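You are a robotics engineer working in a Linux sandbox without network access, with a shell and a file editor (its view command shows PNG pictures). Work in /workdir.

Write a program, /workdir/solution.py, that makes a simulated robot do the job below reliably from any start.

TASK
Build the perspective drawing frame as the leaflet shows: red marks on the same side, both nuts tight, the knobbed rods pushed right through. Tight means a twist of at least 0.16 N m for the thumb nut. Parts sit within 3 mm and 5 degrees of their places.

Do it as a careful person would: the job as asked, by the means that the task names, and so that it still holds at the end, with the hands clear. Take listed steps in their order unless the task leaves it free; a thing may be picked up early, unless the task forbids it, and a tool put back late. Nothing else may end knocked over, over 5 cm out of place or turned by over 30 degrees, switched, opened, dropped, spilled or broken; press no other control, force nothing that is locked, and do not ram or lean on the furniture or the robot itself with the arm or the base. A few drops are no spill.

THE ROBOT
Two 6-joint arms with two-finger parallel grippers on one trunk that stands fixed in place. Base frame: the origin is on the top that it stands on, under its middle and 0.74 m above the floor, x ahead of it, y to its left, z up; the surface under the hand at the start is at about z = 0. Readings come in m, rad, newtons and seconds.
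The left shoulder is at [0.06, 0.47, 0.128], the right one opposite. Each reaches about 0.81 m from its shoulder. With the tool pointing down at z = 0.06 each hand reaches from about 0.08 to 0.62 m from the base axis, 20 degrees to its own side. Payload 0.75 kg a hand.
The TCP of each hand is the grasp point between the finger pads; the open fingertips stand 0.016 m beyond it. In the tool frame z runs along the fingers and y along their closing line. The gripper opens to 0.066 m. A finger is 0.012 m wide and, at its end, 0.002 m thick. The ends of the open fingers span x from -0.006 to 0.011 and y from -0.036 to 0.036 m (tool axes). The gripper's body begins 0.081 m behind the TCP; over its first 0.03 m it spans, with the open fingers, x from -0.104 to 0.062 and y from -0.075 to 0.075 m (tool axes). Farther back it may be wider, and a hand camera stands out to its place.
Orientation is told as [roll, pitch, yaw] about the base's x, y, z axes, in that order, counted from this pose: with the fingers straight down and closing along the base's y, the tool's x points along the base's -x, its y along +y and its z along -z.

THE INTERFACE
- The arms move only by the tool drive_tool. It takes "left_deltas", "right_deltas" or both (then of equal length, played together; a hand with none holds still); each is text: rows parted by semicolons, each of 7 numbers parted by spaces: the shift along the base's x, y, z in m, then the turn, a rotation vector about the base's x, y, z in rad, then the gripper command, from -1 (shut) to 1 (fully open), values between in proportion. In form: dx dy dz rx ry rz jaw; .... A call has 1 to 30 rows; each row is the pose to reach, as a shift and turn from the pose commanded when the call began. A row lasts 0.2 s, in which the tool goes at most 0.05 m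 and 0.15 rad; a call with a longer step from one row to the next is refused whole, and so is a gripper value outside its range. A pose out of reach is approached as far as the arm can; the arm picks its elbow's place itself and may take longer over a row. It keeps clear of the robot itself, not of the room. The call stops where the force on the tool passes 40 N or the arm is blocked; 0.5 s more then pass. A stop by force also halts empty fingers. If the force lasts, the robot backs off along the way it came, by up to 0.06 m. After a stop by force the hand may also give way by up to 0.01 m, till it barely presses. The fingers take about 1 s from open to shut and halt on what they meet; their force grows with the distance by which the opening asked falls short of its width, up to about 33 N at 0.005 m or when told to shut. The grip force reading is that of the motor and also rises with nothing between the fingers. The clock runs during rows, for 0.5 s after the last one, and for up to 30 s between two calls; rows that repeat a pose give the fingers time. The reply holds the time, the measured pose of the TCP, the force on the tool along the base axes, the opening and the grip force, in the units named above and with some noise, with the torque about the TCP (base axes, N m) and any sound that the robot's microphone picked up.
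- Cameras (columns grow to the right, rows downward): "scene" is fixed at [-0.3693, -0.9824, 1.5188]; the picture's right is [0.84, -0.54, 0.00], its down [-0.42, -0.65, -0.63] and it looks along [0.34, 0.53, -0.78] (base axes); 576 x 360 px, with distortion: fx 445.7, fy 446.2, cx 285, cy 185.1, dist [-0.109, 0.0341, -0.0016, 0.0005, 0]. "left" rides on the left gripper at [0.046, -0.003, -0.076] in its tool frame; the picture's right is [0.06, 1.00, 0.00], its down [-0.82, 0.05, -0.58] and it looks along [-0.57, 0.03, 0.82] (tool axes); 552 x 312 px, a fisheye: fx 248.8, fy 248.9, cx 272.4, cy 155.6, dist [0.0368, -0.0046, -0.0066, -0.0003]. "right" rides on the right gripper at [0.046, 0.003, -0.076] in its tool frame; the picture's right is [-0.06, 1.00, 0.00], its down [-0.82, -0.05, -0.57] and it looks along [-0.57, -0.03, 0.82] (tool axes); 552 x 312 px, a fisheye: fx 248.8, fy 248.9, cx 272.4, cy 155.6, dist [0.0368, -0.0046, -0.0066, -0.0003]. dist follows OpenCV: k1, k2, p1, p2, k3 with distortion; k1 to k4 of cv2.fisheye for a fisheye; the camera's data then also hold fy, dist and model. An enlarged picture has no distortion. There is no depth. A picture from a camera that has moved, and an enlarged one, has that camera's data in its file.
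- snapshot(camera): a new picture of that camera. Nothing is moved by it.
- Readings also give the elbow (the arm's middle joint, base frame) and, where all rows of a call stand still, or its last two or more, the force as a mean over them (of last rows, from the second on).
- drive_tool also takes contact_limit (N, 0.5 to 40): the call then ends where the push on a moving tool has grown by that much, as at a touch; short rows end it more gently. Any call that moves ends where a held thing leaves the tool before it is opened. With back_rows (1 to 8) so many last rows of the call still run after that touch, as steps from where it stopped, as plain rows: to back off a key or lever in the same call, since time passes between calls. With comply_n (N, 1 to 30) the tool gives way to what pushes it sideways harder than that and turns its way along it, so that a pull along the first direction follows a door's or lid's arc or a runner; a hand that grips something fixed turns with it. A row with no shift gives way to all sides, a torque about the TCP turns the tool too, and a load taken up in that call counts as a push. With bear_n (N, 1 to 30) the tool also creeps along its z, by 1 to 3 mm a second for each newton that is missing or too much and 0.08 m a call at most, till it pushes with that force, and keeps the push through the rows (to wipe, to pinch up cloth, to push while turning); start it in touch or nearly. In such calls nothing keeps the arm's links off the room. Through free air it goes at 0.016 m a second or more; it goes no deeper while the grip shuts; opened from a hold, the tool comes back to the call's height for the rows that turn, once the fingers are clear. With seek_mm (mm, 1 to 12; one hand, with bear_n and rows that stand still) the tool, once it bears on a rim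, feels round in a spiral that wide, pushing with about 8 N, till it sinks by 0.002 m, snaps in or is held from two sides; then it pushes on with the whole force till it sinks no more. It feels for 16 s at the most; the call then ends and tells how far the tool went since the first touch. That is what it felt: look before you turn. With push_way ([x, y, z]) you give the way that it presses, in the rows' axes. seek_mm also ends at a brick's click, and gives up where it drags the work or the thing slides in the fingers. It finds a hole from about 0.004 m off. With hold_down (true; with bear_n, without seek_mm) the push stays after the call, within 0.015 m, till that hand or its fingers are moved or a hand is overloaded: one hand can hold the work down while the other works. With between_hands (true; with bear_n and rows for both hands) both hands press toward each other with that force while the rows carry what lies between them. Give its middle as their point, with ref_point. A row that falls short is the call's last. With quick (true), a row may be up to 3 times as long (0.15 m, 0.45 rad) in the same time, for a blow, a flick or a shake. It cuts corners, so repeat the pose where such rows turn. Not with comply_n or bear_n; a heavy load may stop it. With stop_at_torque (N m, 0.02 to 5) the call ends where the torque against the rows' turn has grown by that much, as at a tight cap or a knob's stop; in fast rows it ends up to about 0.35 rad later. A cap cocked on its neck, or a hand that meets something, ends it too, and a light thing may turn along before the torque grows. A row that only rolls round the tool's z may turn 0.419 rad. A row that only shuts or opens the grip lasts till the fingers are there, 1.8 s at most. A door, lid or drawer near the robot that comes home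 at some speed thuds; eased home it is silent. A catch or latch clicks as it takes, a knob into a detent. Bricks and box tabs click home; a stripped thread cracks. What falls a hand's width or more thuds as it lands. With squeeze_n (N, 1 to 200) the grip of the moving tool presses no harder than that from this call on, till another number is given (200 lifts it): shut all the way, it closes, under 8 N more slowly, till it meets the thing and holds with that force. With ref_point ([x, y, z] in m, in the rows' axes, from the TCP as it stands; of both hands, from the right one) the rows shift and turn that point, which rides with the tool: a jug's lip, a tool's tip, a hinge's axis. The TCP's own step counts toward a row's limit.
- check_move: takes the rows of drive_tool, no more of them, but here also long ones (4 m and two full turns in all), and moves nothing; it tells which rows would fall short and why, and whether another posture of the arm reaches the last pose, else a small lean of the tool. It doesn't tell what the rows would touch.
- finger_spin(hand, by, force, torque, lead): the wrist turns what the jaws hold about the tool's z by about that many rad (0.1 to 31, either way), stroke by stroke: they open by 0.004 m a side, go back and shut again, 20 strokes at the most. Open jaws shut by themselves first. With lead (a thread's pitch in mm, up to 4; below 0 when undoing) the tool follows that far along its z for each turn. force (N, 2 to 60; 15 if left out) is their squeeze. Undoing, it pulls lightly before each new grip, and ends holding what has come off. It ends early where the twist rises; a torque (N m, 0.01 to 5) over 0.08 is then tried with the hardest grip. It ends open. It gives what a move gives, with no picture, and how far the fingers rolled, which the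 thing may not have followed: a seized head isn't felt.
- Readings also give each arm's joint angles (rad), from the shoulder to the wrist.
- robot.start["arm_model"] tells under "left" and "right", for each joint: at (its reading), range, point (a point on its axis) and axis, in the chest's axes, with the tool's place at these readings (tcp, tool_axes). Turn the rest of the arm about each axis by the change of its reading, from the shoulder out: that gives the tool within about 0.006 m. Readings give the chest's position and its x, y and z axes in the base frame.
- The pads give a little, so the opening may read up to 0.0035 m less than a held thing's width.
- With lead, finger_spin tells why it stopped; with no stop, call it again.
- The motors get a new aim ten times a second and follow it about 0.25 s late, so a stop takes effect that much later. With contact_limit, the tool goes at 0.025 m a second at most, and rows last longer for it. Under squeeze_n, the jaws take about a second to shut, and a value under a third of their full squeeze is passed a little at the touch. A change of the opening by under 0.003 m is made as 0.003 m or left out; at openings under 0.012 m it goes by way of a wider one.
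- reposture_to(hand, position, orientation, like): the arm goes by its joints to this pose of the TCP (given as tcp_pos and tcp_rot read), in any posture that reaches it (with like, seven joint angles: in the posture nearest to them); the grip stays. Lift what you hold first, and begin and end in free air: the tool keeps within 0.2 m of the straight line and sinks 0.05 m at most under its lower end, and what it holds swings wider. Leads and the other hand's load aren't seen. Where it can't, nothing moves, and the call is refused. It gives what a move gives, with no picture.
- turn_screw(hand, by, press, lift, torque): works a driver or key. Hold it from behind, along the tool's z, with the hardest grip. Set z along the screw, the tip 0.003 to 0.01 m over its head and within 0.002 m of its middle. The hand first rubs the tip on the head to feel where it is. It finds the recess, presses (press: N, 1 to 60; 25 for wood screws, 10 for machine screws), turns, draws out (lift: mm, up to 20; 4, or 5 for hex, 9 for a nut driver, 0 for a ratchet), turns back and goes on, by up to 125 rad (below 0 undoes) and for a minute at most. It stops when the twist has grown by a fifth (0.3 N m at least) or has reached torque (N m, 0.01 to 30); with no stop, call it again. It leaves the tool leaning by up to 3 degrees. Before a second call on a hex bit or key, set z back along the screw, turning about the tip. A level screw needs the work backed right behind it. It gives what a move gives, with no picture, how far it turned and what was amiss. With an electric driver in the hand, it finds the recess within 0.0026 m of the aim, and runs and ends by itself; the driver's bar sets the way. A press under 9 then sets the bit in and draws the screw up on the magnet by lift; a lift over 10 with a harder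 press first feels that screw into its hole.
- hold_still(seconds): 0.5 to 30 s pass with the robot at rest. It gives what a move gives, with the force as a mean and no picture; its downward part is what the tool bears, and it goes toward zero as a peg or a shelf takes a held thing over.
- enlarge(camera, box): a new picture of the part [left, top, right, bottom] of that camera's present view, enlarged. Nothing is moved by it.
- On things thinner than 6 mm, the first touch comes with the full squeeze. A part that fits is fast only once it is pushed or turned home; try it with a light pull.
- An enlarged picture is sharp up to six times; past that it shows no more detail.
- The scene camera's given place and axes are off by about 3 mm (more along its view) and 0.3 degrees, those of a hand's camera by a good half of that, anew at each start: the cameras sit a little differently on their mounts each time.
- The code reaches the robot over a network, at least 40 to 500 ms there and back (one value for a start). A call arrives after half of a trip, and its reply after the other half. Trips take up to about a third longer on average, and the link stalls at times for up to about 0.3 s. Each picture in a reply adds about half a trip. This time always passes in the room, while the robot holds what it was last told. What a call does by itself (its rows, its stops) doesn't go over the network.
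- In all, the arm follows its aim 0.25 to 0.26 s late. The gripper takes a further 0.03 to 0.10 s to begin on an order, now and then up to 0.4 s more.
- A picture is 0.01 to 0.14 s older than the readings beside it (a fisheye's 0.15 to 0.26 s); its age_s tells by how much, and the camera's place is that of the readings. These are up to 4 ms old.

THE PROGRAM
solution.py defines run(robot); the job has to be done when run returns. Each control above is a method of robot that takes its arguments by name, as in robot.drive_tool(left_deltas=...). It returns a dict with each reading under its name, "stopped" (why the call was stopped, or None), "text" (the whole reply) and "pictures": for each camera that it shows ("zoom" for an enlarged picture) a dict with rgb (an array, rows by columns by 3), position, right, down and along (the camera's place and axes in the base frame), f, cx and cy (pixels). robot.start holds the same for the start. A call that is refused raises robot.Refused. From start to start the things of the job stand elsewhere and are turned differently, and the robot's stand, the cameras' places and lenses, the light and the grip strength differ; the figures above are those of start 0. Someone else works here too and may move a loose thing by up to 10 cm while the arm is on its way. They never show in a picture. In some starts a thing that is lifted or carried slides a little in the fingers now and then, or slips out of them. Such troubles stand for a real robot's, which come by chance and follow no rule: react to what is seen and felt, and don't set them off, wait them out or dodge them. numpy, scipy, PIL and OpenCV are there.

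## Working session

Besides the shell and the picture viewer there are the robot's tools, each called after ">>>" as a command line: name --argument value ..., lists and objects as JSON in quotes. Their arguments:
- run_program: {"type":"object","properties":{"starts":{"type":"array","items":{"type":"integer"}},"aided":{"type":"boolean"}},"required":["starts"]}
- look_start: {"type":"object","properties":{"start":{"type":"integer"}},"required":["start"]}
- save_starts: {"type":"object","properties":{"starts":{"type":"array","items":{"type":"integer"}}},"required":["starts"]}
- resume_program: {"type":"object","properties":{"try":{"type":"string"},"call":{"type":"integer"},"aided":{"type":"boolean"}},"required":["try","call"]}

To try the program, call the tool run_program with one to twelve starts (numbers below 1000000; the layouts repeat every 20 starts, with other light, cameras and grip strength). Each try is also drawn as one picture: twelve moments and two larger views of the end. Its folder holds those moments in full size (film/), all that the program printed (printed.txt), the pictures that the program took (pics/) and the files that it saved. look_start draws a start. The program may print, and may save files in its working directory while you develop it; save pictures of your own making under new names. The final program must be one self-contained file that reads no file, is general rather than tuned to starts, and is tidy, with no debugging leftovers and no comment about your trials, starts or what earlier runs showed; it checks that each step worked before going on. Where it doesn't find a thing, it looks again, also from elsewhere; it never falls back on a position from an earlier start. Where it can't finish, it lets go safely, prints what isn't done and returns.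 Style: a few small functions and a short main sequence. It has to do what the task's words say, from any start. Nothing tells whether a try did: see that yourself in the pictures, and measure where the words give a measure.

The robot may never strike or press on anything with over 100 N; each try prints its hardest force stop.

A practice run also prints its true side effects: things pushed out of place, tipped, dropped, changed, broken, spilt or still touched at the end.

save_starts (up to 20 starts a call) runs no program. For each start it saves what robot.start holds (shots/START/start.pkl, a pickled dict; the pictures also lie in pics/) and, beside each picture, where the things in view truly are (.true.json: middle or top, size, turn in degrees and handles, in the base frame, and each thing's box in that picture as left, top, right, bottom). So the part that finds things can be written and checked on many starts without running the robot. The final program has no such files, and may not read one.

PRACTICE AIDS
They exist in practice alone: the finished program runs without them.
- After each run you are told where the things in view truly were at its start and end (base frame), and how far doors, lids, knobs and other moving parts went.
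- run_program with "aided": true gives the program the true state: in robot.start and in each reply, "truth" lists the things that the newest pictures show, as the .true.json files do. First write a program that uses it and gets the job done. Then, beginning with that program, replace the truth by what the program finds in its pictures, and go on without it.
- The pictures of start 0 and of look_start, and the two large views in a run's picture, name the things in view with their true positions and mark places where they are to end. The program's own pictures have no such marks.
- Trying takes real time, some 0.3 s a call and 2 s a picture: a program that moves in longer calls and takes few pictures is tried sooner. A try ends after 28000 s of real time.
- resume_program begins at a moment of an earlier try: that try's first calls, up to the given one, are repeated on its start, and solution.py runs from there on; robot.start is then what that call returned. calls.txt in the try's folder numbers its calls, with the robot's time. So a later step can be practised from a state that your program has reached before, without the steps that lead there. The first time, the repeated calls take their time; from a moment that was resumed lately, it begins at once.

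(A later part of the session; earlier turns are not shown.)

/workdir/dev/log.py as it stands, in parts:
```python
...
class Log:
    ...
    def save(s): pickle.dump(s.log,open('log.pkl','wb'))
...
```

View /tmp/m.png

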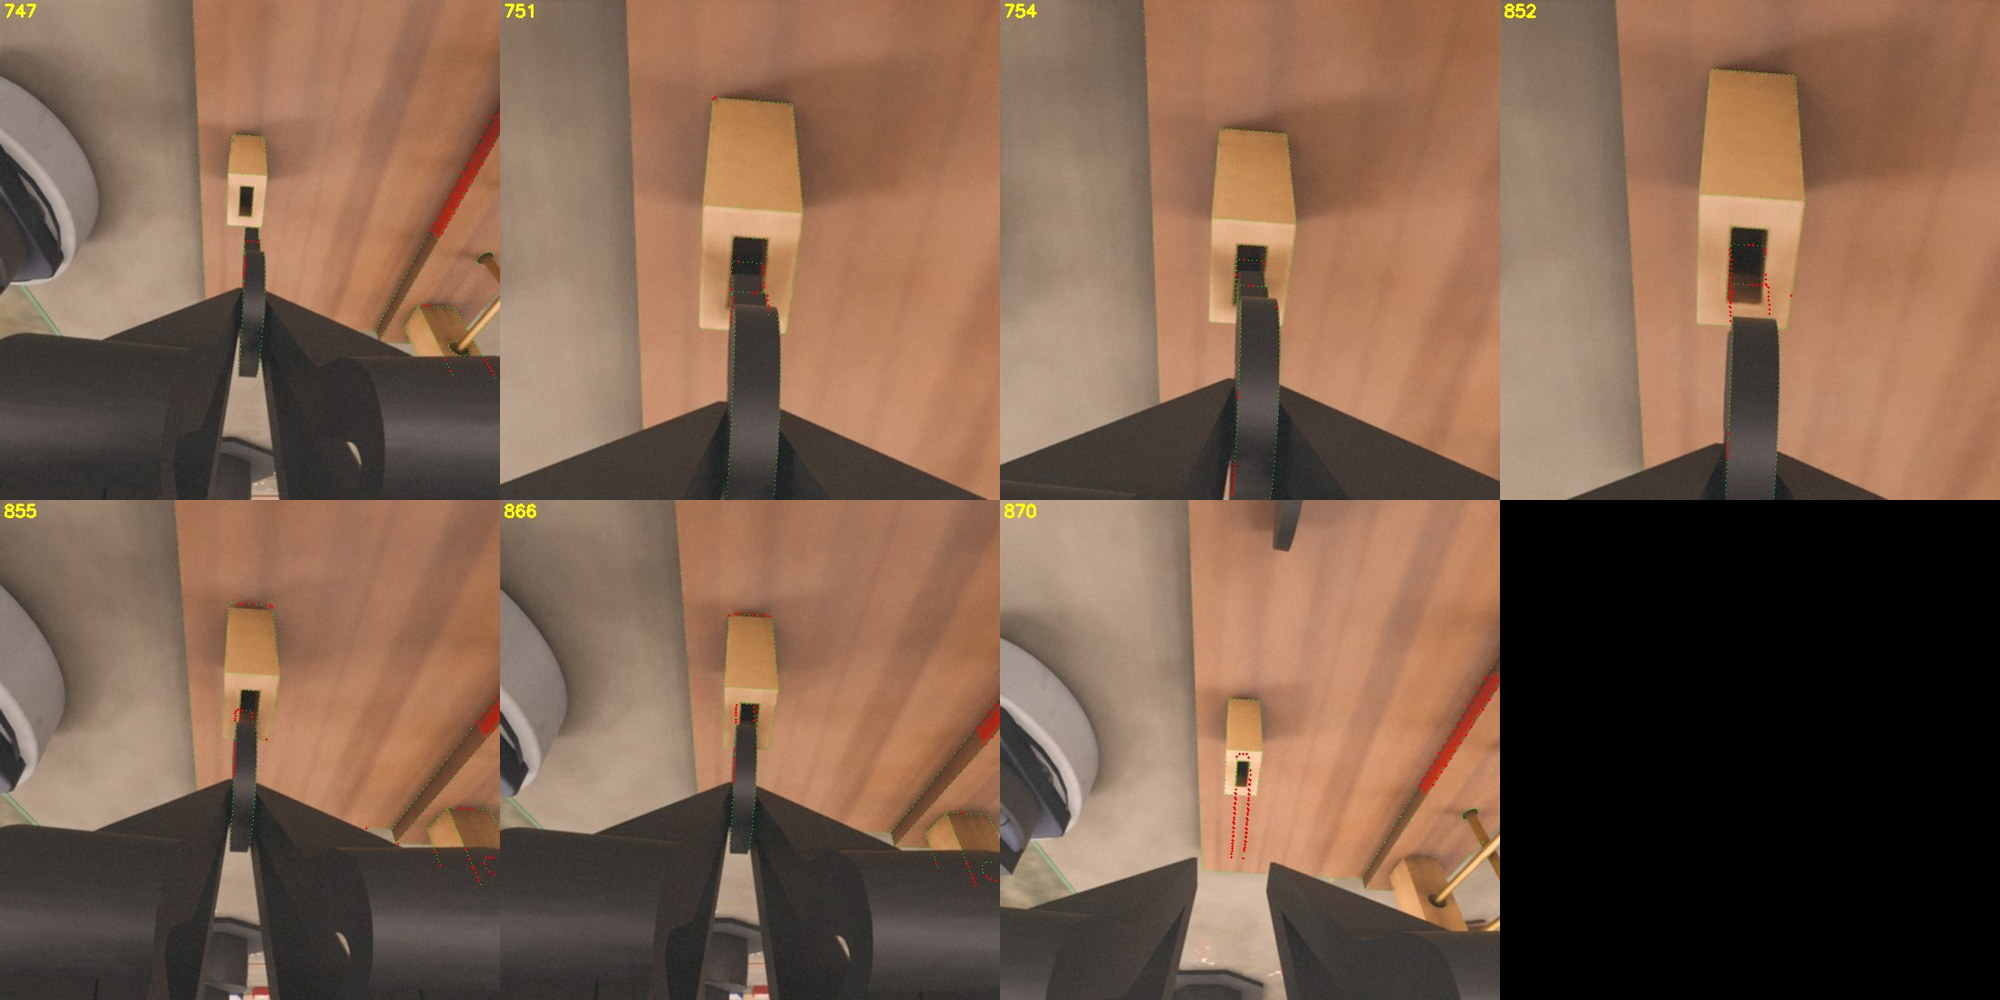

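```bash
cd /workdir; for f in runs/0[2-5]*/trace.txt; do n=$(grep -c "peck -> peep" $f); if [ $n -gt 0 ]; then echo -n "$(echo $f | cut -d/ -f2):$n "; fi; done; echo; for f in runs/0[2-5]*/trace.txt; do grep "peck -> peep" $f | awk -v f=$f 'END{if(NR>2)print f, NR}'; done; sed -n '/^def swing_to_tip/,/^def /p' src/e_vision.py; cat src/m_main.py
```

```text
034_start300:1 034_start301:1 034_start302:1 034_start303:1 034_start306:1 034_start307:1 034_start312:1 034_start314:1 034_start315:1 034_start317:1 035_start324:1 035_start325:1 035_start328:1 035_start329:1 035_start330:1 035_start331:1 035_start333:1 035_start336:1 035_start338:1 035_start339:1 038_start362:1 038_start363:1 039_start369:4 039_start373:1 040_start384:1 042_start420:1 042_start421:1 042_start428:1 042_start433:1 046_start410:1 048_start324:1 048_start410:1 048_start417:1 048_start440:1 048_start441:1 048_start442:3 048_start443:1 048_start444:1 052_start301:2 052_start445:34 052_start446:1 052_start447:1 052_start448:2 052_start449:1 052_start450:1 052_start451:1 052_start452:28 052_start453:1 
runs/039_start369/trace.txt 4
runs/048_start442/trace.txt 3
runs/052_start445/trace.txt 34
runs/052_start452/trace.txt 28
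def swing_to_tip(view, rod, pivot):
    """Swing a rod that points away from the camera about a pivot, till its tip is where its colour ends."""
    along = np.linspace(0.06, -0.06, 400)
    line = apply(rod.world, along[:, None] * Z)
    colour = sample(view.tone, view.project(line)[:, None])[:, 0] * (0.3, 1, 1)
    unlike = np.linalg.norm(colour - np.median(colour[:80], axis=0), axis=1)
    level = np.median(unlike[-120:]) / 2
    if level > 0.06 and view.inside(view.project(line[[0, -1]])).all():
        ray = unit(line[np.argmax(np.cumsum(np.sign(level - unlike)))] - view.eye)
        axis, rim = rod.world[:3, 2], apply(rod.world, 5 * MM * Z)
        rim = rim + 2.5 * MM * unit(np.cross(axis, np.cross(view.eye - rim, axis)))
        R = swing(rim - pivot, view.eye + ray * ((rim - view.eye) @ ray) - pivot)
        rod.T = inv(rod.parent.world) @ pose(R, pivot - R @ pivot) @ rod.world


class Belief:
    """The joint covariance of all that pictures can correct: the bodies' poses and the arms' errors."""

    def __init__(self):
        self.cov, self.slots = np.zeros((0, 0)), {}

    def reset(self, body, cov):
        if body not in self.slots:
            self.slots[body] = slice(len(self.cov), len(self.cov) + len(cov))
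            self.cov = block_diag(self.cov, cov)
        slot = self.slots[body]
        self.cov[slot], self.cov[:, slot] = 0, 0
        self.cov[slot, slot] = cov

    def loosen(self, body, cov):
        self.cov[self.slots[body], self.slots[body]] += cov

    def rates(self, free):
        rates = np.zeros((6 * len(free), len(self.cov)))
        for k, body in enumerate(free):
            rates[6 * k:6 * k + 6, self.slots[body]] = body.rates()
        return rates

    def fit(self, view, body, others, least):
        """Fit the body to the picture, and take the result in if at least this share of its edges is found."""
        free = [b for b in dict.fromkeys(view.camera.chain() + body.chain()) if b in self.slots]
        rates = self.rates(free)
        prior = rates @ self.cov @ rates.T + block_diag(*[b.jitter for b in free])
        fit = Fit(view, body, free, prior, others).search()
        gone = fit.gone()
        fit.place(fit.first)
        if fit.share >= least:
            gain = self.cov @ rates.T @ fit.prior
            self.cov = self.cov - gain @ (prior - fit.cov) @ gain.T
            self.cov = (self.cov + self.cov.T) / 2
            for thing, slot in self.slots.items():
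                thing.correct(gain[slot] @ gone)
        return fit


# ---------------------------------------------------------------- when something goes wrong

ATTEMPTS = 6


def put_back(world, arm):
    """Return the held part to where it was taken from, or else leave it at some other place."""
    part = arm.held
    for parent, T in itertools.chain([part.origin], places(world, part)):
        goals = shift(Z * 0.004) @ (parent.world @ T if parent else T) @ part.kind.twins
        carry = held_plan(world, arm, goals, 0)
        if carry.arm:
            return leave_at(world, arm, parent, T @ part.kind.twins[carry.goal])
    raise Trouble(f"no place is found for the {part.name}")


def find_fallen(world, part, views, area):
    """Whether the pictures show a part that may lie or lean anyhow; it is then looked at from all round."""
    tops = [0, 37 * MM] + [173 * MM] * (part.name == "nut")
    rests = [shift(Z * top) @ rest for rest in part.kind.rests + LANDINGS.get(part.name, []) for top in tops]
    if not Search(world, part, views, area=area).finds(rests, LEANING):
        return False
    return Search(world, part, world.look_round(part.middle), area=part.surroundings(0.04)).finds(rests, LEANING)


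def find_again(world, thing, views, area=TABLE):
    """Whether the pictures show the thing, where it was or elsewhere."""
    search = Search(world, thing, views)
    if search.stays():
        return True
    if thing.built:
        return False
    return find_fallen(world, thing, views, area) if thing.kind.holds else search.finds(thing.kind.rests)


def look_again(world):
    """Look the table over anew, and search for what is no longer where it was."""
    doubted, views = [thing for thing in world.things if thing.parent is None or thing is world.in_work], []
    for stations in (SURVEY, SECOND_SURVEY):
        views += world.survey(stations)
        doubted = [thing for thing in doubted if not find_again(world, thing, views)]
        if all(thing.built or thing.name == "leaflet" for thing in doubted):
            return
    raise Trouble("lost: " + ", ".join(thing.name for thing in doubted))


def find_dropped(world, arm):
    """Whether a part that has left the fingers is found: at its destination, at its origin, or below the hand."""
    part, arm.held = arm.held, None
    below, area = part.middle * (1, 1, 0) + 20 * MM * Z, part.surroundings(0.13)
    part.parent, part.T = part.destination
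    world.belief.reset(part, spread(2, 2))
    arm.grip(arm.opening + GAPE)
    arm.rise(HIGH)
    views = world.look_round(below)
    if Search(world, part, views).stays():
        return True
    part.parent, part.T = part.origin
    return find_again(world, part, views, area)


def recover(world, keep):
    """Get ready for a new attempt, with the part still in the hand if it is to be kept."""
    for arm in world.arms:
        if arm.holding and keep:
            return
        if arm.holding:
            put_back(world, arm)
        elif arm.held and find_dropped(world, arm):
            return
        arm.rise(HIGH)
    look_again(world)


def persist(world, action, *args):
    """Do an action, with a few new attempts if it fails."""
    for attempt in range(ATTEMPTS):
        try:
            if attempt:
                recover(world, keep=action is install and attempt % 2 == 1)
            return action(world, *args)
        except Trouble:
            if attempt == ATTEMPTS - 1:
                raise


def withdraw(world):
    """Leave the hands empty and clear of the work."""
    for arm in world.arms:
        try:
            if arm.holding:
                put_back(world, arm)
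            arm.jaw = OPEN
            world.park(arm)
        except Trouble as trouble:
            print("The hand is not clear:", trouble)


def bring_board(world):
    """Push the board to where both hands reach all of it."""
    for _ in range(24):
        if not persist(world, move_board):
            break


def build(world):
    for step in steps(world):
        persist(world, install, *step)


def run(robot):
    world = World(robot)
    try:
        find_all(world)
        bring_board(world)
        build(world)
        persist(world, true_up)
        print("The frame is built, and its parts are seen to be in their places.")
    except (Trouble, robot.Refused) as trouble:
        loose = ", ".join(thing.name for thing in world.things if thing.kind.holds and not thing.built)
        print(f"The frame is not finished: {trouble}." + f" Not built in: {loose}." * bool(loose))
    withdraw(world)
```

```bash
cd /workdir; python3 -c "
from PIL import Image
import glob
print(sorted(glob.glob('runs/052_start452/pics/*'))[:6], len(glob.glob('runs/052_start452/pics/*')))
n=['0741','0747','0749','0751','0754','0757']
ims=[Image.open('runs/052_start452/o%s.jpg'%k).crop((176,150,376,450)).resize((400,600),Image.LANCZOS) for k in n]
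o=Image.new('RGB',(400*6,600))
for k,i in enumerate(ims): o.paste(i,(k*400,0))
o=o.resize((2000,500))
o.save('/tmp/m.png')
"; sed -n '1,200p' src/e_vision.py
```

```text
['runs/052_start452/pics/000_left.json', 'runs/052_start452/pics/000_left.png', 'runs/052_start452/pics/000_right.json', 'runs/052_start452/pics/000_right.png', 'runs/052_start452/pics/000_scene.json', 'runs/052_start452/pics/000_scene.png'] 660


# ---------------------------------------------------------------- pictures

TABLE = ((-0.05, -0.62), (0.78, 0.62))


def camera_pose(picture):
    u, _, vt = np.linalg.svd(np.column_stack([picture[k] for k in ("right", "down", "along")]))
    return pose(u @ vt, picture["position"])


class View:
    """An enlarged picture (free of distortion), and the state of the hand whose camera took it."""

    def __init__(self, picture, camera):
        self.camera, self.joints, self.jaws = camera, camera.parent.q, camera.parent.shape
        self.f, self.mid = picture["f"], np.array([picture["cx"], picture["cy"]])
        self.rgb = np.asarray(picture["rgb"])
        self.size = np.array(self.rgb.shape[1::-1])
        self.tone = tones(cv2.GaussianBlur(self.rgb.astype(np.float32), (0, 0), 0.8))
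        self.maps = {}

    def recall(self):
        """Set the model of the hand as it stood when the picture was taken."""
        self.camera.parent.read(self.joints)
        self.camera.parent.shape = self.jaws

    @property
    def eye(self):
        return self.camera.world[:3, 3]

    def project(self, points):
        q = apply(inv(self.camera.world), points)
        return q[..., :2] / np.maximum(q[..., 2:], 1e-4) * self.f + self.mid

    def inside(self, pixels, margin=2):
        return ((pixels > margin) & (pixels < self.size - 1 - margin)).all(-1)

    def edge_maps(self, blur):
        """For eight slants, at half size: how near an edge of that slant is, within blur pixels."""
        if not self.maps:
            tone = cv2.GaussianBlur(self.tone, (0, 0), 0.8)
            gx, gy = (cv2.Sobel(tone, cv2.CV_32F, 1 - k, k, scale=0.25) for k in (0, 1))
            xx, xy, yy = (gx * gx).sum(-1), (gx * gy).sum(-1), (gy * gy).sum(-1)
            size, slant = np.hypot(xx - yy, 2 * xy) ** 0.5, np.arctan2(2 * xy, xx - yy)
            size = np.maximum(size - cv2.blur(size, (9, 9)) - 0.012, 0)
            self.maps[0] = [(255 * size / (size + 0.03) * np.clip(3 * np.cos(slant - k * math.pi / 4) - 1.8, 0, 1))
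                            .astype(np.uint8) for k in range(8)]
        if blur not in self.maps:
            disc = cv2.getStructuringElement(cv2.MORPH_ELLIPSE, (blur // 2 * 2 + 1,) * 2)
            self.maps[blur] = np.array([cv2.GaussianBlur(cv2.dilate(m, disc), (0, 0), 0.4 * blur)[::2, ::2]
                                        for m in self.maps[0]])
        return self.maps[blur] / np.float32(255)


def tones(rgb):
    """Brightness and two colour axes, on a scale where shade matters little."""
    r, g, b = np.moveaxis(np.log(rgb + 14), -1, 0)
    return np.stack([(r + g + b) / 3, 2.0 * (r - g), 1.2 * (g - b)], -1).astype(np.float32)


def likeness(view, colour, reach):
    """For each pixel, from 0 to 1: how much like the colour the picture is within reach of it."""
    unlike = view.tone * 0 if colour is None else (view.tone - np.float32(colour)) / np.float32([0.8, 0.28, 0.28])
    return cv2.dilate(np.exp(-(unlike ** 2).sum(-1)), np.ones((2 * reach + 1,) * 2))


def sample(image, pixels):
    shape = pixels.shape[:-1]
    maps = pixels.reshape(shape[0], -1, 2).astype(np.float32)
    return cv2.remap(image, maps, None, cv2.INTER_LINEAR, borderMode=cv2.BORDER_REPLICATE).reshape(*shape, -1)


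def along_lines(lines, count):
    """Points spread along lines, each with its tangent and dark side; and the line of each."""
    index = np.repeat(np.arange(len(lines)), count)
    part = (np.arange(len(index)) - np.repeat(np.cumsum(count) - count, count) + 0.5) / count[index]
    a, b = lines[index, :3], lines[index, 3:6]
    return np.column_stack([a + (b - a) * part[:, None], unit(b - a), lines[index, 12:]]), index


def edge_points(view, body, others, spacing=5.0):
    """Points on the body's visible edges: place, tangent and dark side in its own axes, and weight."""
    T = body.world
    eye = apply(inv(T), view.eye)
    lines = body.shape.edges(eye)
    span = np.linalg.norm(view.project(apply(T, lines[:, :3])) - view.project(apply(T, lines[:, 3:6])), axis=1)
    count = np.clip(np.round(span / spacing), 1, 60).astype(int)
    table, index = along_lines(lines, count)
    table = np.column_stack([table, np.minimum(span / count / spacing, 1)[index]])
    table = table[view.inside(view.project(apply(T, table[:, :3])))]
    table = table[~body.shape.hides(eye, table[:, :3], -0.15 * MM)]
    for other in others:
        if other is not body and len(table):
            back = inv(other.world)
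            near = table[:, :3] + unit(eye - table[:, :3]) * 2 * MM
            table = table[~other.shape.hides(apply(back, view.eye), apply(back @ T, near), 0.3 * MM)]
    return table


def image_edges(view, body, table):
    """World points, pixels, picture normals and signs toward the dark side of edge points."""
    T = body.world
    points = apply(T, table[:, :3])
    pixels = view.project(points)
    along = unit(view.project(apply(T, table[:, :3] + 1e-4 * table[:, 3:6])) - pixels)
    normal = along[:, ::-1] * (1, -1)
    dark = np.sign(((view.project(apply(T, table[:, :3] + 1e-4 * table[:, 6:9])) - pixels) * normal).sum(1))
    return points, pixels, normal, dark * table[:, 6:9].any(1)


def edge_strength(view, pixels, normal, dark, reach):
    """How much the picture changes across each edge point, for shifts along its normal."""
    steps = np.arange(-reach - 2, reach + 3)
    line = pixels[:, None] + normal[:, None] * steps[None, :, None]
    along = (normal[:, ::-1] * (-1, 1))[:, None]
    tone = sum(sample(view.tone, line + along * k) for k in (-1.5, 0, 1.5)) / 3
    change = tone[:, 2:] - tone[:, :-2]
    light = np.exp(tone[..., 0])
    light = (light[:, 2:] - light[:, :-2]) / cv2.blur(light, (7, 1))[:, 1:-1]
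    strength = np.sqrt(light ** 2 + (change[..., 1:] ** 2).sum(-1))
    return np.where(light * dark[:, None] > 0, 0, strength)


def nearest_edges(strength, spread):
    """Offset and weight of the likeliest edge on each line of strengths."""
    left, mid, right = strength[:, :-2], strength[:, 1:-1], strength[:, 2:]
    reach = mid.shape[1] // 2
    exact = np.clip(0.5 * (right - left) / np.maximum(2 * mid - left - right, 1e-6), -0.5, 0.5)
    exact = exact + np.arange(-reach, reach + 1)
    worth = np.where((mid >= left) & (mid > right) & (mid > 0.04), mid / (mid + 0.1), 0)
    best = np.argmax(worth * np.exp(-0.5 * (exact / spread) ** 2), 1)
    rows = np.arange(len(mid))
    return exact[rows, best], worth[rows, best]


def pixel_rates(view, body, points, free):
    """How the pixels of the body's points move as each free body shifts and turns in its own axes."""
    C = view.camera.world
    q = apply(inv(C), points)
    pull = (C[:3, :2].T[None] - (q[:, :2] / q[:, 2:])[:, :, None] * C[:3, 2]) * (view.f / q[:, 2])[:, None, None]
    blocks = []
    for other in free:
        T = other.world
        sign = (other in body.chain()) - (other in view.camera.chain())
        blocks += [sign * pull @ T[:3, :3], sign * np.cross((points - T[:3, 3])[:, None], pull) @ T[:3, :3]]
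    return np.concatenate(blocks, -1)


def slants(normal):
    return np.round(np.arctan2(normal[..., 1], normal[..., 0]) / math.pi * 8).astype(int) % 8


def best_apart(draws, scores, scale, count):
    """The best of the draws, no two of them within one step of the scale."""
    order, best = draws[np.argsort(-scores)[:20 * count]], []
    while len(order) and len(best) < count:
        best.append(order[0])
        order = order[np.linalg.norm((order - order[0]) / scale, axis=1) > 1]
    return np.array(best)


# ---------------------------------------------------------------- searching a picture for a shape

def template(shape, rest, count=64):
    """Points along the edges that a resting shape shows from above and around: place, tangent and faces of each."""
    found = []
    for eye in apply(inv(rest), [(0, 0, 5), (3, 3, 5), (3, -3, 5), (-3, 3, 5), (-3, -3, 5)]):
        lines = shape.edges(eye)
        length = np.linalg.norm(np.cross(lines[:, 3:6] - lines[:, :3], unit(eye)), axis=1)
        length *= np.where(lines[:, 12:].any(1), 2, 1)
        table, index = along_lines(lines, np.round(length / length.sum() * 600).astype(int))
        found.append(np.c_[table[:, :6], lines[index, 6:12]][~shape.hides(eye, table[:, :3], -0.15 * MM)])
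    found = np.vstack(found)
    found = found[np.linspace(0, len(found) - 1, count).astype(int)].reshape(-1, 4, 3) @ rest[:3, :3].T
    found[:, 0] += rest[:3, 3]
    return found


def open_maps(view, blur, covers, colour):
    """Maps of the edges that border on a colour: halved where known things cover the picture, neutral at its rim."""
    maps = view.edge_maps(blur) * likeness(view, colour, blur // 2 + 2)[::2, ::2]
    cover = np.zeros(maps.shape[1:], np.uint8)
    for points in covers.corners:
        if apply(inv(view.camera.world), points)[:, 2].min() > 0.004:
            cv2.fillConvexPoly(cover, cv2.convexHull(np.round(view.project(points) / 2).astype(np.int32)), 1)
    maps[:, cover > 0] = 0.04 + maps[:, cover > 0] / 2
    maps[:, [0, -1]] = maps[:, :, [0, -1]] = 0.12
    return maps


def edge_scores(view, maps, edges, spots):
    """The mean of the edge maps along those edges that face the camera, for each spot (x, y, yaw)."""
    back, scores = inv(view.camera.world), []
    for part in np.array_split(spots, len(spots) // 1000 + 1):
        c, s, none = np.cos(part[:, 2]), np.sin(part[:, 2]), np.zeros(len(part))
        R = back[:3, :3] @ np.array([[c, -s, none], [s, c, none], [none, none, none + 1]]).transpose(2, 0, 1)
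        q, tangent, *faces = (R.astype(np.float32) @ vectors for vectors in edges.transpose(1, 2, 0).astype(np.float32))
        q += apply(back, part * (1, 1, 0))[:, :, None]
```

View /tmp/m.png

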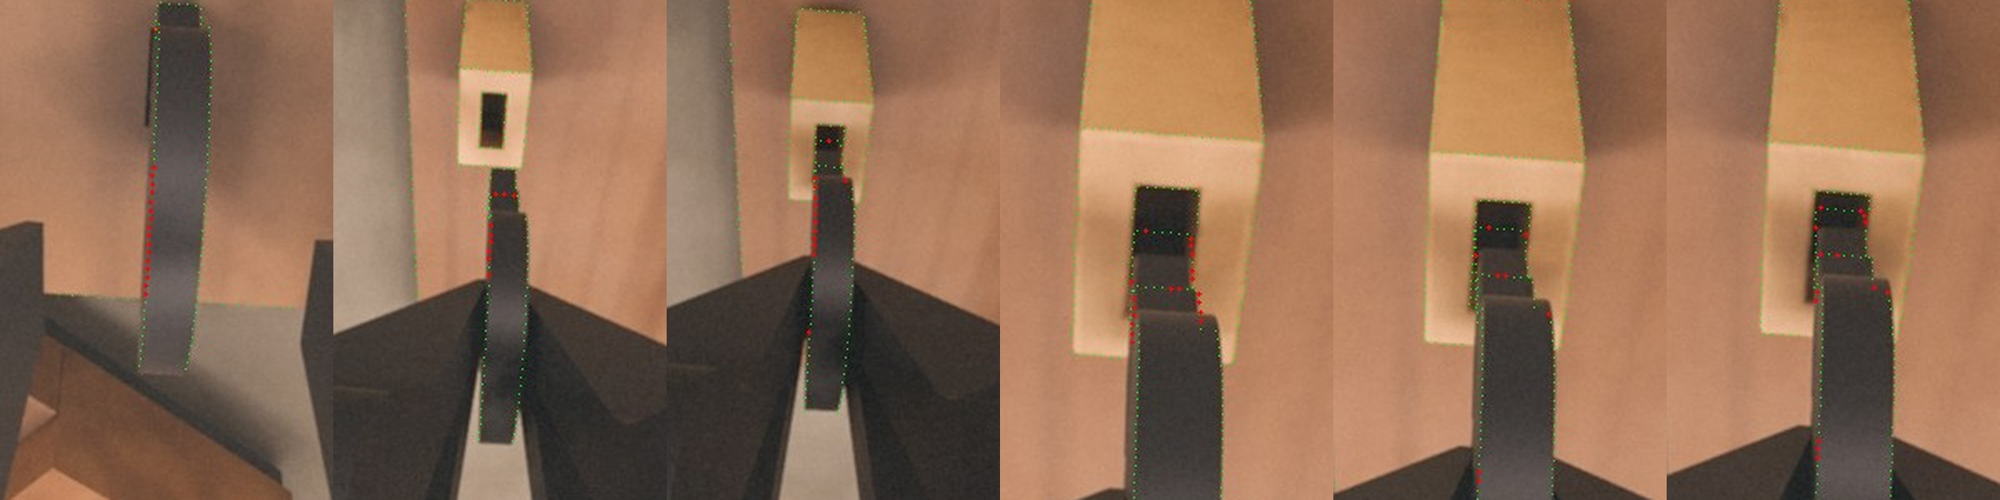

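```bash
cd /workdir; f=runs/052_start445/trace.txt; s=$(grep -n "install ===== peep" $f | head -1 | cut -d: -f1); tail -n +$s $f | grep -v "upright\|rail\|fit@.* board" | grep "peep\|TROUBLE\|look\|fetch" | cut -c1-150 | awk 'NR<26 || /peck|TROUBLE|install|enter/' | head -80; for r in 301 448; do echo == $r; f=runs/052_start$r/trace.txt; s=$(grep -n "install ===== peep" $f | head -1 | cut -d: -f1); tail -n +$s $f | grep "peep" | cut -c1-150 | head -14; done
```

```text
[586 1164s] install ===== peep sight
[586 1164s] fetch peep sight (262.4 239.8 45.0) yaw -97.2 z (-0.0 0.0 1.0) by left tilt 16 w 5 cost 0.5 cpu 109
[589 1173s]    fit@589 peep sight 0.79x47 moved (-0.0 0.0 0.0)(-0.0 0.0 -0.1) 
[592 1178s]    fit@592 peep sight 0.97x96 moved (0.1 0.0 0.0)(0.2 0.1 0.0) 
[594 1183s] fetch -> opening 4.8
[598 1194s]    fit@598 peep sight 0.74x72 moved (-0.1 1.5 -0.5)(-0.5 0.2 -0.6) 
[598 1194s] look -> True off (-0.3 -0.4 47.9)(-0.2 -0.6 -0.3)
[601 1199s]    fit@601 peep sight 0.77x72 moved (-0.1 0.2 -0.0)(-0.6 0.2 -0.2) 
[601 1199s] look -> True off (0.4 -0.2 20.3)(-0.1 -0.7 -0.1)
[603 1202s]    fit@603 peep sight 0.87x129 moved (-0.2 0.7 1.0)(-0.4 0.0 -0.2) 
[603 1202s] look -> True off (-0.3 -0.7 21.3)(0.0 -0.3 -0.4)
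[604 1205s] peck -> peep sight aside (0.0 0.0) False (4.4 0.2 16.7)
[606 1208s]    fit@606 peep sight 0.89x133 moved (-0.1 1.3 -0.3)(0.0 0.1 0.3) 
[606 1208s] look -> True off (-2.2 -0.1 19.1)(-0.1 0.2 0.3)
[607 1212s] peck -> peep sight aside (0.0 0.0) False (3.4 -0.4 16.4)
[609 1214s]    fit@609 peep sight 0.90x129 moved (-0.1 0.1 -0.1)(-0.3 0.1 -0.0) 
[609 1214s] look -> True off (0.2 -0.2 18.1)(-0.1 -0.4 0.3)
[610 1218s] peck -> peep sight aside (0.0 0.0) False (3.8 0.2 16.8)
[612 1221s]    fit@612 peep sight 0.83x128 moved (0.1 0.7 -0.2)(0.1 -0.4 -0.1) 
[612 1221s] look -> True off (-0.7 0.5 21.7)(0.4 0.1 0.0)
[613 1225s] peck -> peep sight aside (0.0 -0.6) False (4.5 -0.1 16.6)
[615 1227s]    fit@615 peep sight 0.73x74 moved (0.0 -0.0 -0.1)(-0.0 -0.1 0.0) 
[615 1227s] look -> True off (0.5 0.4 19.1)(0.2 -0.1 -0.1)
[617 1230s]    fit@617 peep sight 0.89x137 moved (0.0 0.2 0.1)(0.1 -0.1 0.0) 
[617 1230s] look -> True off (-1.7 -0.1 18.0)(-0.1 0.5 0.3)
[618 1234s] peck -> peep sight aside (0.0 0.6) False (4.5 0.4 17.2)
[621 1240s] peck -> peep sight aside (-0.6 0.0) False (3.7 0.1 17.0)
[624 1247s] peck -> peep sight aside (0.6 0.0) False (4.3 -0.7 17.2)
[627 1253s] peck -> peep sight aside (-0.6 -0.6) False (3.9 -1.4 18.1)
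[632 1262s] peck -> peep sight aside (-0.6 0.6) False (3.0 0.7 16.5)
[635 1268s] peck -> peep sight aside (0.6 -0.6) False (4.9 -0.7 16.8)
[638 1275s] peck -> peep sight aside (0.6 0.6) False (3.7 -0.0 16.5)
[641 1281s] peck -> peep sight aside (-1.2 0.0) False (2.8 0.1 16.2)
[646 1290s] peck -> peep sight aside (1.2 0.0) False (6.2 -0.1 16.5)
[649 1296s] peck -> peep sight aside (0.0 -1.2) False (4.5 -1.8 17.5)
[652 1303s] peck -> peep sight aside (0.0 1.2) False (3.7 0.3 16.4)
[654 1306s] TROUBLE in install the peep sight does not go into its seat
[654 1306s] install ===== peep sight
[661 1316s] peck -> peep sight aside (0.0 0.0) False (4.3 -0.3 16.4)
[664 1323s] peck -> peep sight aside (0.0 0.0) False (4.0 0.3 16.3)
[667 1329s] peck -> peep sight aside (0.0 0.0) False (4.5 -1.2 17.5)
[670 1336s] peck -> peep sight aside (0.0 -0.6) False (4.3 -0.3 16.5)
[675 1345s] peck -> peep sight aside (0.0 0.6) False (3.4 0.6 16.0)
[679 1354s] peck -> peep sight aside (-0.6 0.0) False (3.6 2.6 17.5)
[683 1362s] peck -> peep sight aside (0.6 0.0) False (4.9 0.4 16.5)
[686 1369s] peck -> peep sight aside (-0.6 -0.6) False (2.8 -0.0 16.3)
[691 1378s] peck -> peep sight aside (-0.6 0.6) False (4.0 -0.3 15.9)
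[695 1387s] peck -> peep sight aside (0.6 -0.6) False (4.8 0.1 16.5)
[698 1393s] peck -> peep sight aside (0.6 0.6) False (4.6 1.0 16.5)
[701 1400s] peck -> peep sight aside (-1.2 0.0) False (2.6 -0.3 16.6)
[706 1409s] peck -> peep sight aside (1.2 0.0) False (5.4 0.1 16.4)
[710 1418s] peck -> peep sight aside (0.0 -1.2) False (4.8 -2.0 17.5)
[713 1424s] peck -> peep sight aside (0.0 1.2) False (4.3 1.0 16.4)
[715 1427s] TROUBLE in install the peep sight does not go into its seat
[722 1444s] peck -> peep sight aside (0.0 0.0) False (1.9 1.0 17.3)
[725 1450s] peck -> peep sight aside (0.0 0.0) False (2.6 0.7 16.7)
[729 1458s] peck -> peep sight aside (0.0 0.0) True (0.3 -0.1 11.9)
[763 1512s] install ===== peep sight
[779 1546s] peck -> peep sight aside (0.0 0.0) True (0.0 0.4 11.7)
== 301
[683 1352s] install ===== peep sight
[683 1352s] fetch peep sight (183.7 251.0 45.0) yaw -106.1 z (0.0 0.0 1.0) by left tilt 16 w 5 cost 0.5 cpu 115
[685 1357s]    fit@685 peep sight 0.85x47 moved (0.2 -0.0 -0.0)(0.0 0.2 0.2) 
[687 1360s]    fit@687 peep sight 0.94x97 moved (0.0 -0.1 0.1)(0.0 -0.1 -0.2) 
[693 1375s]    fit@693 peep sight 0.96x72 moved (0.2 -0.2 0.7)(-0.1 -0.3 0.1) 
[695 1379s]    fit@695 peep sight 0.88x72 moved (-0.0 0.0 0.2)(0.1 0.1 -0.1) 
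[697 1382s]    fit@697 peep sight 0.95x126 moved (0.1 0.5 0.6)(-0.3 -0.1 0.1) 
[698 1386s] peck -> peep sight aside (0.0 0.0) False (-2.9 1.9 16.8)
[700 1388s]    fit@700 peep sight 0.93x129 moved (-0.1 1.8 0.3)(2.5 0.9 0.3) 
[701 1393s] peck -> peep sight aside (0.0 0.0) True (0.5 0.6 10.8)
[703 1394s]    fit@703 peep sight 0.93x67 moved (-0.1 -0.3 0.5)(-0.2 -0.1 -0.4) 
[707 1400s]    fit@707 peep sight 1.00x43 moved (-0.3 -0.1 0.1)(0.1 -0.4 0.1) 
[711 1413s]    fit@711 peep sight 0.00x0 moved (0.0 0.0 0.0)(0.0 0.0 0.0) REJECTED
[714 1426s]    fit@714 peep sight 0.89x16 moved (-0.1 0.0 0.0)(-0.0 -0.1 0.1) 
== 448
[884 1796s] install ===== peep sight
[884 1796s] fetch peep sight (333.8 133.2 45.0) yaw -90.7 z (-0.0 -0.0 1.0) by left tilt 16 w 5 cost 0.8 cpu 306
[887 1806s]    fit@887 peep sight 0.98x47 moved (-0.1 -0.0 -0.0)(0.0 -0.0 0.1) 
[890 1811s]    fit@890 peep sight 0.97x96 moved (0.0 -0.1 0.0)(0.3 -0.1 0.0) 
[896 1827s]    fit@896 peep sight 0.77x71 moved (0.4 -1.4 0.9)(-1.9 -0.4 -0.0) 
[898 1830s]    fit@898 peep sight 0.76x71 moved (-0.1 0.3 0.2)(0.4 -0.1 0.0) 
[900 1833s]    fit@900 peep sight 0.93x126 moved (0.0 -0.1 0.2)(-0.2 0.1 -0.1) 
[901 1837s] peck -> peep sight aside (0.0 0.0) False (2.3 -3.1 16.0)
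[903 1839s]    fit@903 peep sight 0.91x127 moved (-0.3 0.9 0.1)(1.7 0.8 0.0) 
[904 1843s] peck -> peep sight aside (0.0 0.0) True (-0.5 -0.6 11.4)
[906 1845s]    fit@906 peep sight 0.87x61 moved (0.2 -0.4 0.2)(-0.1 -0.6 -0.1) 
[910 1850s]    fit@910 peep sight 1.00x43 moved (-0.3 -0.0 -0.0)(0.0 -0.3 0.6) 
[915 1866s]    fit@915 peep sight 0.00x0 moved (0.0 0.0 0.0)(0.0 0.0 0.0) REJECTED
[918 1878s]    fit@918 peep sight 0.00x0 moved (0.0 0.0 0.0)(0.0 0.0 0.0) REJECTED
```

```bash
cd /workdir; sed -n '200,376p' src/e_vision.py | sed -n '/^class Fit/,/^def swing_to_tip/p'; cat src/f_arm.py
```

```text
class Fit:
    """Moves the free bodies, within their joint covariance, till the body's edges meet the picture's."""

    def __init__(self, view, body, free, cov, others):
        self.view, self.body, self.free, self.others = view, body, free, others
        self.first = [b.T for b in free]
        self.cov, self.prior = cov, np.linalg.inv(cov)
        self.seen, self.share = 0.0, 0.0

    def place(self, poses):
        for body, T in zip(self.free, poses):
            body.T = T

    def nudge(self, change):
        self.place([b.T @ twist(d) for b, d in zip(self.free, change.reshape(-1, 6))])

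    def gone(self):
        """How far each free body has been moved, in its own axes."""
        return np.concatenate([gap(np.eye(4), inv(T) @ b.T) for T, b in zip(self.first, self.free)])

    def refine(self, reaches):
        """Draw the edges to the picture's, within ever fewer pixels; notes how many are seen, and the share found."""
        for step, reach in enumerate(reaches):
            if step % 2 == 0:
                table = edge_points(self.view, self.body, self.others)
            if not len(table):
                self.seen, self.share = 0.0, 0.0
                break
            points, pixels, normal, dark = image_edges(self.view, self.body, table)
            offset, worth = nearest_edges(edge_strength(self.view, pixels, normal, dark, reach), 0.6 * reach)
            weight = table[:, 9] * np.where(dark != 0, 2.0, 1.0)
            self.seen, self.pixels = weight.sum(), pixels
            close = np.clip(0.3 * MM * self.view.f / np.linalg.norm(points - self.view.eye, axis=1), 1.3, 2.4)
            self.share = weight[(worth > 0) & (np.abs(offset) < close)].sum() / max(self.seen, 12)
            J = (pixel_rates(self.view, self.body, points, self.free) * normal[:, :, None]).sum(1)
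            gone, change = self.gone(), np.zeros(len(self.prior))
            for scale in (0.6 * reach, 0.35 * reach, 0.25 * reach):
                miss = (offset - J @ change) / max(scale, 0.6)
                w = worth * weight / (1 + miss ** 2) ** 2 / max(0.5 * reach, 1.5) ** 2
                self.cov = np.linalg.inv(J.T @ (J * w[:, None]) + self.prior)
                change = self.cov @ (J.T @ (w * offset) - self.prior @ gone)
            self.nudge(change)
        return self

    def guesses(self, count):
        """Changes of the free poses, drawn from their covariance, under which many edges meet edges."""
        table = edge_points(self.view, self.body, self.others, 9.0)
        if len(table) < 4:
            return []
        points, pixels, normal, dark = image_edges(self.view, self.body, table)
        slant, weight = slants(normal), table[:, 9] * np.where(dark != 0, 3.0, 1.0)
        root = np.linalg.cholesky(np.linalg.inv(self.prior))
        effect = pixel_rates(self.view, self.body, points, self.free).reshape(-1, len(root)) @ root
        _, gain, ways = np.linalg.svd(effect / math.sqrt(len(table)), full_matrices=False)
        if gain[0] < 2.0:
            return []
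        gain, ways, rng = gain[:6] + 1e-9, ways[:6], np.random.default_rng(0)
        draws = rng.normal(size=(3000, 6)) * 1.3 * np.clip(gain / 4, 0, 1)
        for blur in [b for b in (14, 8, 5) if b < gain[0]] + [3, 2]:
            maps = self.view.edge_maps(blur)
            cell = pixels + (draws @ ways @ effect.T).reshape(len(draws), -1, 2)
            cell = np.clip(cell / 2, 0, np.array(maps.shape[:0:-1]) - 1).astype(int)
            scores = maps[slant, cell[..., 1], cell[..., 0]] @ weight / weight.sum() - 0.004 * (draws ** 2).sum(1)
            best = best_apart(draws, scores, max(0.8 * blur, 3) / gain, 30)
            draws = np.repeat(best, 50, 0)
            jitter = rng.normal(size=draws.shape) * np.minimum(0.45 * blur / gain, 0.6) * np.clip(gain / 2, 0, 1)
            draws = draws + jitter * (np.arange(len(draws)) % 50 > 0)[:, None]
        return list(best[:count] @ ways @ root.T)

    def search(self, count=3):
        """Refine from the present poses and from a few good guesses, and keep the best."""
        results = []
        for change in [np.zeros(len(self.prior))] + self.guesses(count):
            self.place(self.first)
            self.nudge(change)
            gone = self.refine((7, 5, 3, 2)).gone()
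            results.append((self.share - 0.002 * gone @ self.prior @ gone, [b.T for b in self.free]))
        self.place(max(results, key=lambda r: r[0])[1])
        return self.refine((3, 2, 2))


def swing_to_tip(view, rod, pivot):


# ---------------------------------------------------------------- one arm

OPEN = 0.066
RUN_UP, MOST_SAG = 0.014, np.repeat([7 * MM, 1.5 * DEG], 3)
DROOP = np.array([0, 42, 30, 100, 100, 0]) * 1e-3
STIFFNESS = np.array([82.0, 205.0, 236.0, 54.0, 68.0, 23.0])


class Trouble(Exception):
    """A step did not work out."""


def levers(side, q):
    """The lever that the hand's weight has about each joint."""
    T, points, axes = arm_frames(side, q)
    return (np.cross(apply(T, -0.1 * Z) - points, -Z) * axes).sum(1)


def droop(side, q):
    """How far the hand's weight bends each joint."""
    return DROOP * levers(side, q)


def dead_band(side, q):
    """How far friction makes each joint trail its command."""
    return np.array([5, max(30 * abs(levers(side, q)[1]) - 2.5, 4), 7, 1.5, 1.5, 4]) * 1e-3


class Hand(Body):
    """The true pose of a hand, from its joint readings and from what these are off by."""

    jitter = spread(0.15, 0.03)

    def __init__(self, side):
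        super().__init__(side + " hand")
        self.side, self.error, self.q = side, np.zeros(10), np.zeros(6)

    def error_basis(self, q):
        """Joint errors for each unknown: six offsets, and sag in step with the hand's weight."""
        load = levers(self.side, q) / (1, 0.4, 0.3, 0.1, 0.1, 1)
        return np.hstack([np.eye(6), np.diag(load)[:, 1:5]])

    def read(self, q):
        self.q, self.true_q = q, q + self.error_basis(q) @ self.error
        self.T = arm_frames(self.side, self.true_q)[0]

    def reading_for(self, true_q):
        return true_q - self.error_basis(true_q) @ self.error

    def rates(self):
        R = self.T[:3, :3]
        return block_diag(R.T, R.T) @ jacobian(self.side, self.true_q) @ self.error_basis(self.q)

    def correct(self, change):
        self.error = self.error + change
        self.read(self.q)


class Arm:
    """Drives one arm, allowing for the friction and softness of its joints."""

    def __init__(self, robot, side, belief):
        self.robot, self.side, self.belief = robot, side, belief
        self.hand, self.sag_doubt, self.stopped = Hand(side), 0.0, None
        mount = inv(read_pose(robot.start, side)) @ camera_pose(robot.start["pictures"][side])
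        self.camera = Body("camera", T=mount, parent=self.hand)
        belief.reset(self.hand, np.diag(np.array([1.5, 1.5, 1.5, 2, 2, 2, 0.8, 0.8, 0.8, 0.8]) * DEG) ** 2)
        belief.reset(self.camera, spread(2, 0.2))
        self.jaw, self.held, self.held_width, self.idle_twists = OPEN, None, 0, [0.08]
        self.hand.read(read_joints(robot.start, side))
        self.update(robot.start)
        self.resume()

    def update(self, reply):
        """Take in the readings of a reply."""
        self.reply, self.opening = reply, reply[self.side + "_opening"]
        q = read_joints(reply, self.side)
        travel = norm(q - self.hand.q)
        self.belief.loosen(self.hand, np.diag([1] * 6 + [0] * 4) * (0.12 * DEG) ** 2 * (travel + 0.01))
        self.sag_doubt += 10 * travel
        self.hand.read(q)
        self.hand.shape = hand_shape(round(self.opening / MM * 2) / 2)

    @property
    def holding(self):
        return self.held is not None and self.opening > max(self.held_width / 2, 0.0015)

    def joints_for(self, T):
        """Joint angles for a pose; at their limits, those that bring the hand, or what it holds, closest to it."""
        error, point = self.hand.true_q - self.hand.q, self.held.T if self.held else np.eye(4)
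        low, high = JOINT_LOW + np.maximum(error, 0) + 0.02, JOINT_HIGH + np.minimum(error, 0) - 0.02
        q = joint_angles(self.side, T)
        if (np.clip(q, low, high) == q).all():
            return q
        weights = np.repeat([1, 0.05], 3)
        nearest = least_squares(lambda q: gap(arm_frames(self.side, q)[0] @ point, T @ point) * weights,
                                np.clip(q, low, high), bounds=(low, high))
        if norm(nearest.fun) > 0.012:
            raise Trouble(f"a pose is out of the {self.side} arm's reach")
        return nearest.x

    def play(self, rows, **options):
        """One call of the robot. Returns why it stopped, if it did."""
        text = "; ".join(" ".join(f"{v:.5f}" for v in (*row, self.jaw / OPEN * 2 - 1)) for row in rows)
        self.update(self.robot.drive_tool(**{self.side + "_deltas": text}, **options))
        self.aim, self.stopped = moved(self.aim, rows[-1]), self.reply["stopped"]
        if self.stopped or "out of reach" in self.reply["text"]:
            self.resume()
        return self.stopped

    def send(self, poses, **options):
        """Play commanded poses, in as many calls as they need. Returns why it stopped, if it did."""
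        rows, last = [], self.aim
        for T in poses:
            d = gap(last, T)
            count = int(max(norm(d[:3]) / 0.045, norm(d[3:]) / 0.14)) + 1
            rows += [moved(last, d * (k + 1) / count) for k in range(count)]
            last = T
        for first in range(0, len(rows), 30):
            if self.play([gap(self.aim, T) for T in rows[first:first + 30]], **options):
                break
        return self.stopped

    def roll(self, by, step=0.4, about=(0, 0, 0), **options):
        """Turn the hand about its own z, through a point in its axes. Returns why it stopped, if it did."""
        R, angles = self.aim[:3, :3], np.r_[np.linspace(0, by, int(abs(by) / step) + 2)[1:], by]
        return self.play([np.r_[R @ (about - rot(Z * a) @ about), R @ Z * a] for a in angles], **options)

    @property
    def rolled(self):
        return SIDE[self.side] * self.hand.q[5]

    @property
    def twist(self):
        """The torque with which the hand turns about its z, the wrist's friction included."""
        return -float(self.hand.T[:3, 2] @ self.reply[self.side + "_torque"])

    def resume(self):
        """Command the pose that the hand is at, so that the command is known again after the robot has changed it."""
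        self.sag, self.sag_doubt = np.zeros(6), 1.0
        self.aim = arm_frames(self.side, np.clip(self.hand.q - droop(self.side, self.hand.q), -3.04, 3.04))[0]
        position, orientation = self.aim[:3, 3], Rotation.from_matrix(self.aim[:3, :3] @ DOWN).as_euler("xyz")
        with contextlib.suppress(self.robot.Refused):
            self.update(self.robot.reposture_to(
                hand=self.side, position=position.tolist(), orientation=orientation.tolist(),
                like=list(self.reply[self.side + "_joint angles"])))

    def commands(self, joints, push):
        """Poses to command for true joint angles, and how far each joint runs at the end without turning back.

        Each joint is led by its dead band and by its share of the push.
        """
        last, run, poses = self.hand.q.copy(), np.zeros(6), []
        band = dead_band(self.side, last)
        rest = joint_angles(self.side, moved(self.aim, self.sag)) + droop(self.side, last) - last
        rest = 0.5 * np.clip(rest, -band, band)
        for q, wrench in zip(map(self.hand.reading_for, joints), np.broadcast_to(push, (len(joints), 6))):
            step = (q - last) * (np.abs(q - last) > 1e-3)
            run, last = np.where(step * run < 0, step, run + step), last + step
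            lead = np.where(run, np.sign(run) * dead_band(self.side, q), rest)
            lead += jacobian(self.side, q).T @ wrench / STIFFNESS
            poses.append(moved(arm_frames(self.side, q + lead - droop(self.side, q))[0], -self.sag))
        return poses, run

    def follow(self, joints, push=None):
        """Go through true joint angles. With no push the hand is free, and what it misses by is allowed for next."""
        poses, run = self.commands(joints, 0.0 if push is None else push)
        stopped = self.send(poses + poses[-1:])
        if push is None and not stopped:
            gain = self.sag_doubt / (self.sag_doubt + 1)
            miss = (self.hand.true_q - joints[-1]) * (np.abs(run) > 0.7 * RUN_UP)
            self.sag = np.clip(self.sag + gain * jacobian(self.side, joints[-1]) @ miss, -MOST_SAG, MOST_SAG)
            self.sag_doubt = gain + 0.2
        return stopped

    def feel(self, start, end):
        """Go along a line in short steps, till something holds the hand back; tells whether it got to the end."""
        joints, way, lags = self.line(start, end, 1.5 * MM), unit(gap(start, end)[:3]), []
        for q, command in zip(joints, self.commands(joints, 0.0)[0]):
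            stopped = self.send([command])
            lags.append(gap(self.hand.T, arm_frames(self.side, q)[0])[:3] @ way)
            if stopped or lags[-1] > min(lags) + 2.8 * MM:
                return False
        return True

    def line(self, start, end, step):
        """Joint angles along a straight way that ends gently."""
        d = gap(start, end)
        count = int(max(norm(d[:3]) / step, norm(d[3:]) / (4 * step))) + 1
        return [self.joints_for(moved(start, d * k / count)) for k in (*range(1, count), count - 0.3, count)]

    def go(self, joints, push=None):
        """A move that has to go through."""
        stopped = self.follow(joints, push)
        if stopped:
            raise Trouble(f"the {self.side} arm was stopped: {stopped}")

    def glide(self, T, step=0.008, push=None):
        """Go straight to a pose."""
        self.go(self.line(self.hand.T, T, step), push)

    def run_up(self, T, back):
        """Joint angles that lead to a pose from a shift farther back, with every joint under way at the end."""
        goal = self.joints_for(T)
        run = goal - self.joints_for(shift(back) @ T)
        run = np.where(run > -1e-3, np.maximum(run, RUN_UP), np.minimum(run, -RUN_UP))
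        last_stretch = [goal - run * share for share in (1, 1, 0.65, 0.3, 0.1, 0)]
        return self.line(self.hand.T, shift(back) @ T, 0.01) + last_stretch

    def settle(self, T, back, tip=(0, 0, 0)):
        """Come to a pose from farther back, and again till the tip (in the hand's axes) is close to its place."""
        for _ in range(3):
            self.go(self.run_up(T, back))
            miss = apply(T, tip) - apply(self.hand.T, tip)
            if norm(np.cross(miss, unit(back))) < 1.6 * MM and abs(miss @ unit(back)) < 2.2 * MM:
                break

    def rise(self, height):
        """Go up to this height, drawing in toward the shoulder as far as the reach asks."""
        up = shift(Z * max(height - self.hand.T[2, 3], 0)) @ self.hand.T
        inward = (shoulder(self.side) - up[:3, 3]) * (1, 1, 0)
        poses = [shift(inward * share) @ up for share in np.arange(0, 0.5, 0.05)]
        self.glide(next((T for T in poses if within_limits(joint_angles(self.side, T), 0.1)), self.hand.T), 0.02)

    def relax(self):
        """Stop pressing on whatever the hand touches."""
        self.follow([self.hand.true_q], np.zeros(6))

    def grip(self, width, **options):
        self.jaw = float(np.clip(width, 0, OPEN))
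        self.send([self.aim], **options)

    def picture(self, point, half_angle):
        """An enlarged picture from the hand's camera toward a point."""
        ray = unit(apply(inv(self.camera.world), point))
        lens = self.robot.start["pictures"][self.side]
        height, width = lens["rgb"].shape[:2]
        u, v = unit(ray[:2]) * angle(ray, Z) * lens["f"] + (lens["cx"], lens["cy"])
        half = half_angle * lens["f"]
        u, v = np.clip(u, half, width - half), np.clip(v, 4, height - 4)
        tall = min(half, v, height - v)
        box = [int(round(k)) for k in (u - half, v - tall, u + half, v + tall)]
        return View(self.robot.enlarge(camera=self.side, box=box)["pictures"]["zoom"], self.camera)
```

```bash
cd /workdir; python3 -c "
from PIL import Image
import glob
n=['0592','0598','0601','0603','0606','0609','0612','0660','0712','0720','0724','0728']
import os
fs=sorted(glob.glob('runs/052_start445/o*.jpg'))
def near(k): return min(fs,key=lambda f:abs(int(f[-8:-4])-int(k)))
print([near(k)[-8:-4] for k in n])
ims=[Image.open(near(k)).crop((176,130,376,430)).resize((333,500),Image.LANCZOS) for k in n]
o=Image.new('RGB',(333*6,1000))
for k,i in enumerate(ims): o.paste(i,(k%6*333,k//6*500))
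o.save('/tmp/m.png')
"
```

```text
['0592', '0598', '0601', '0603', '0606', '0609', '0612', '0660', '0712', '0719', '0724', '0728']
```

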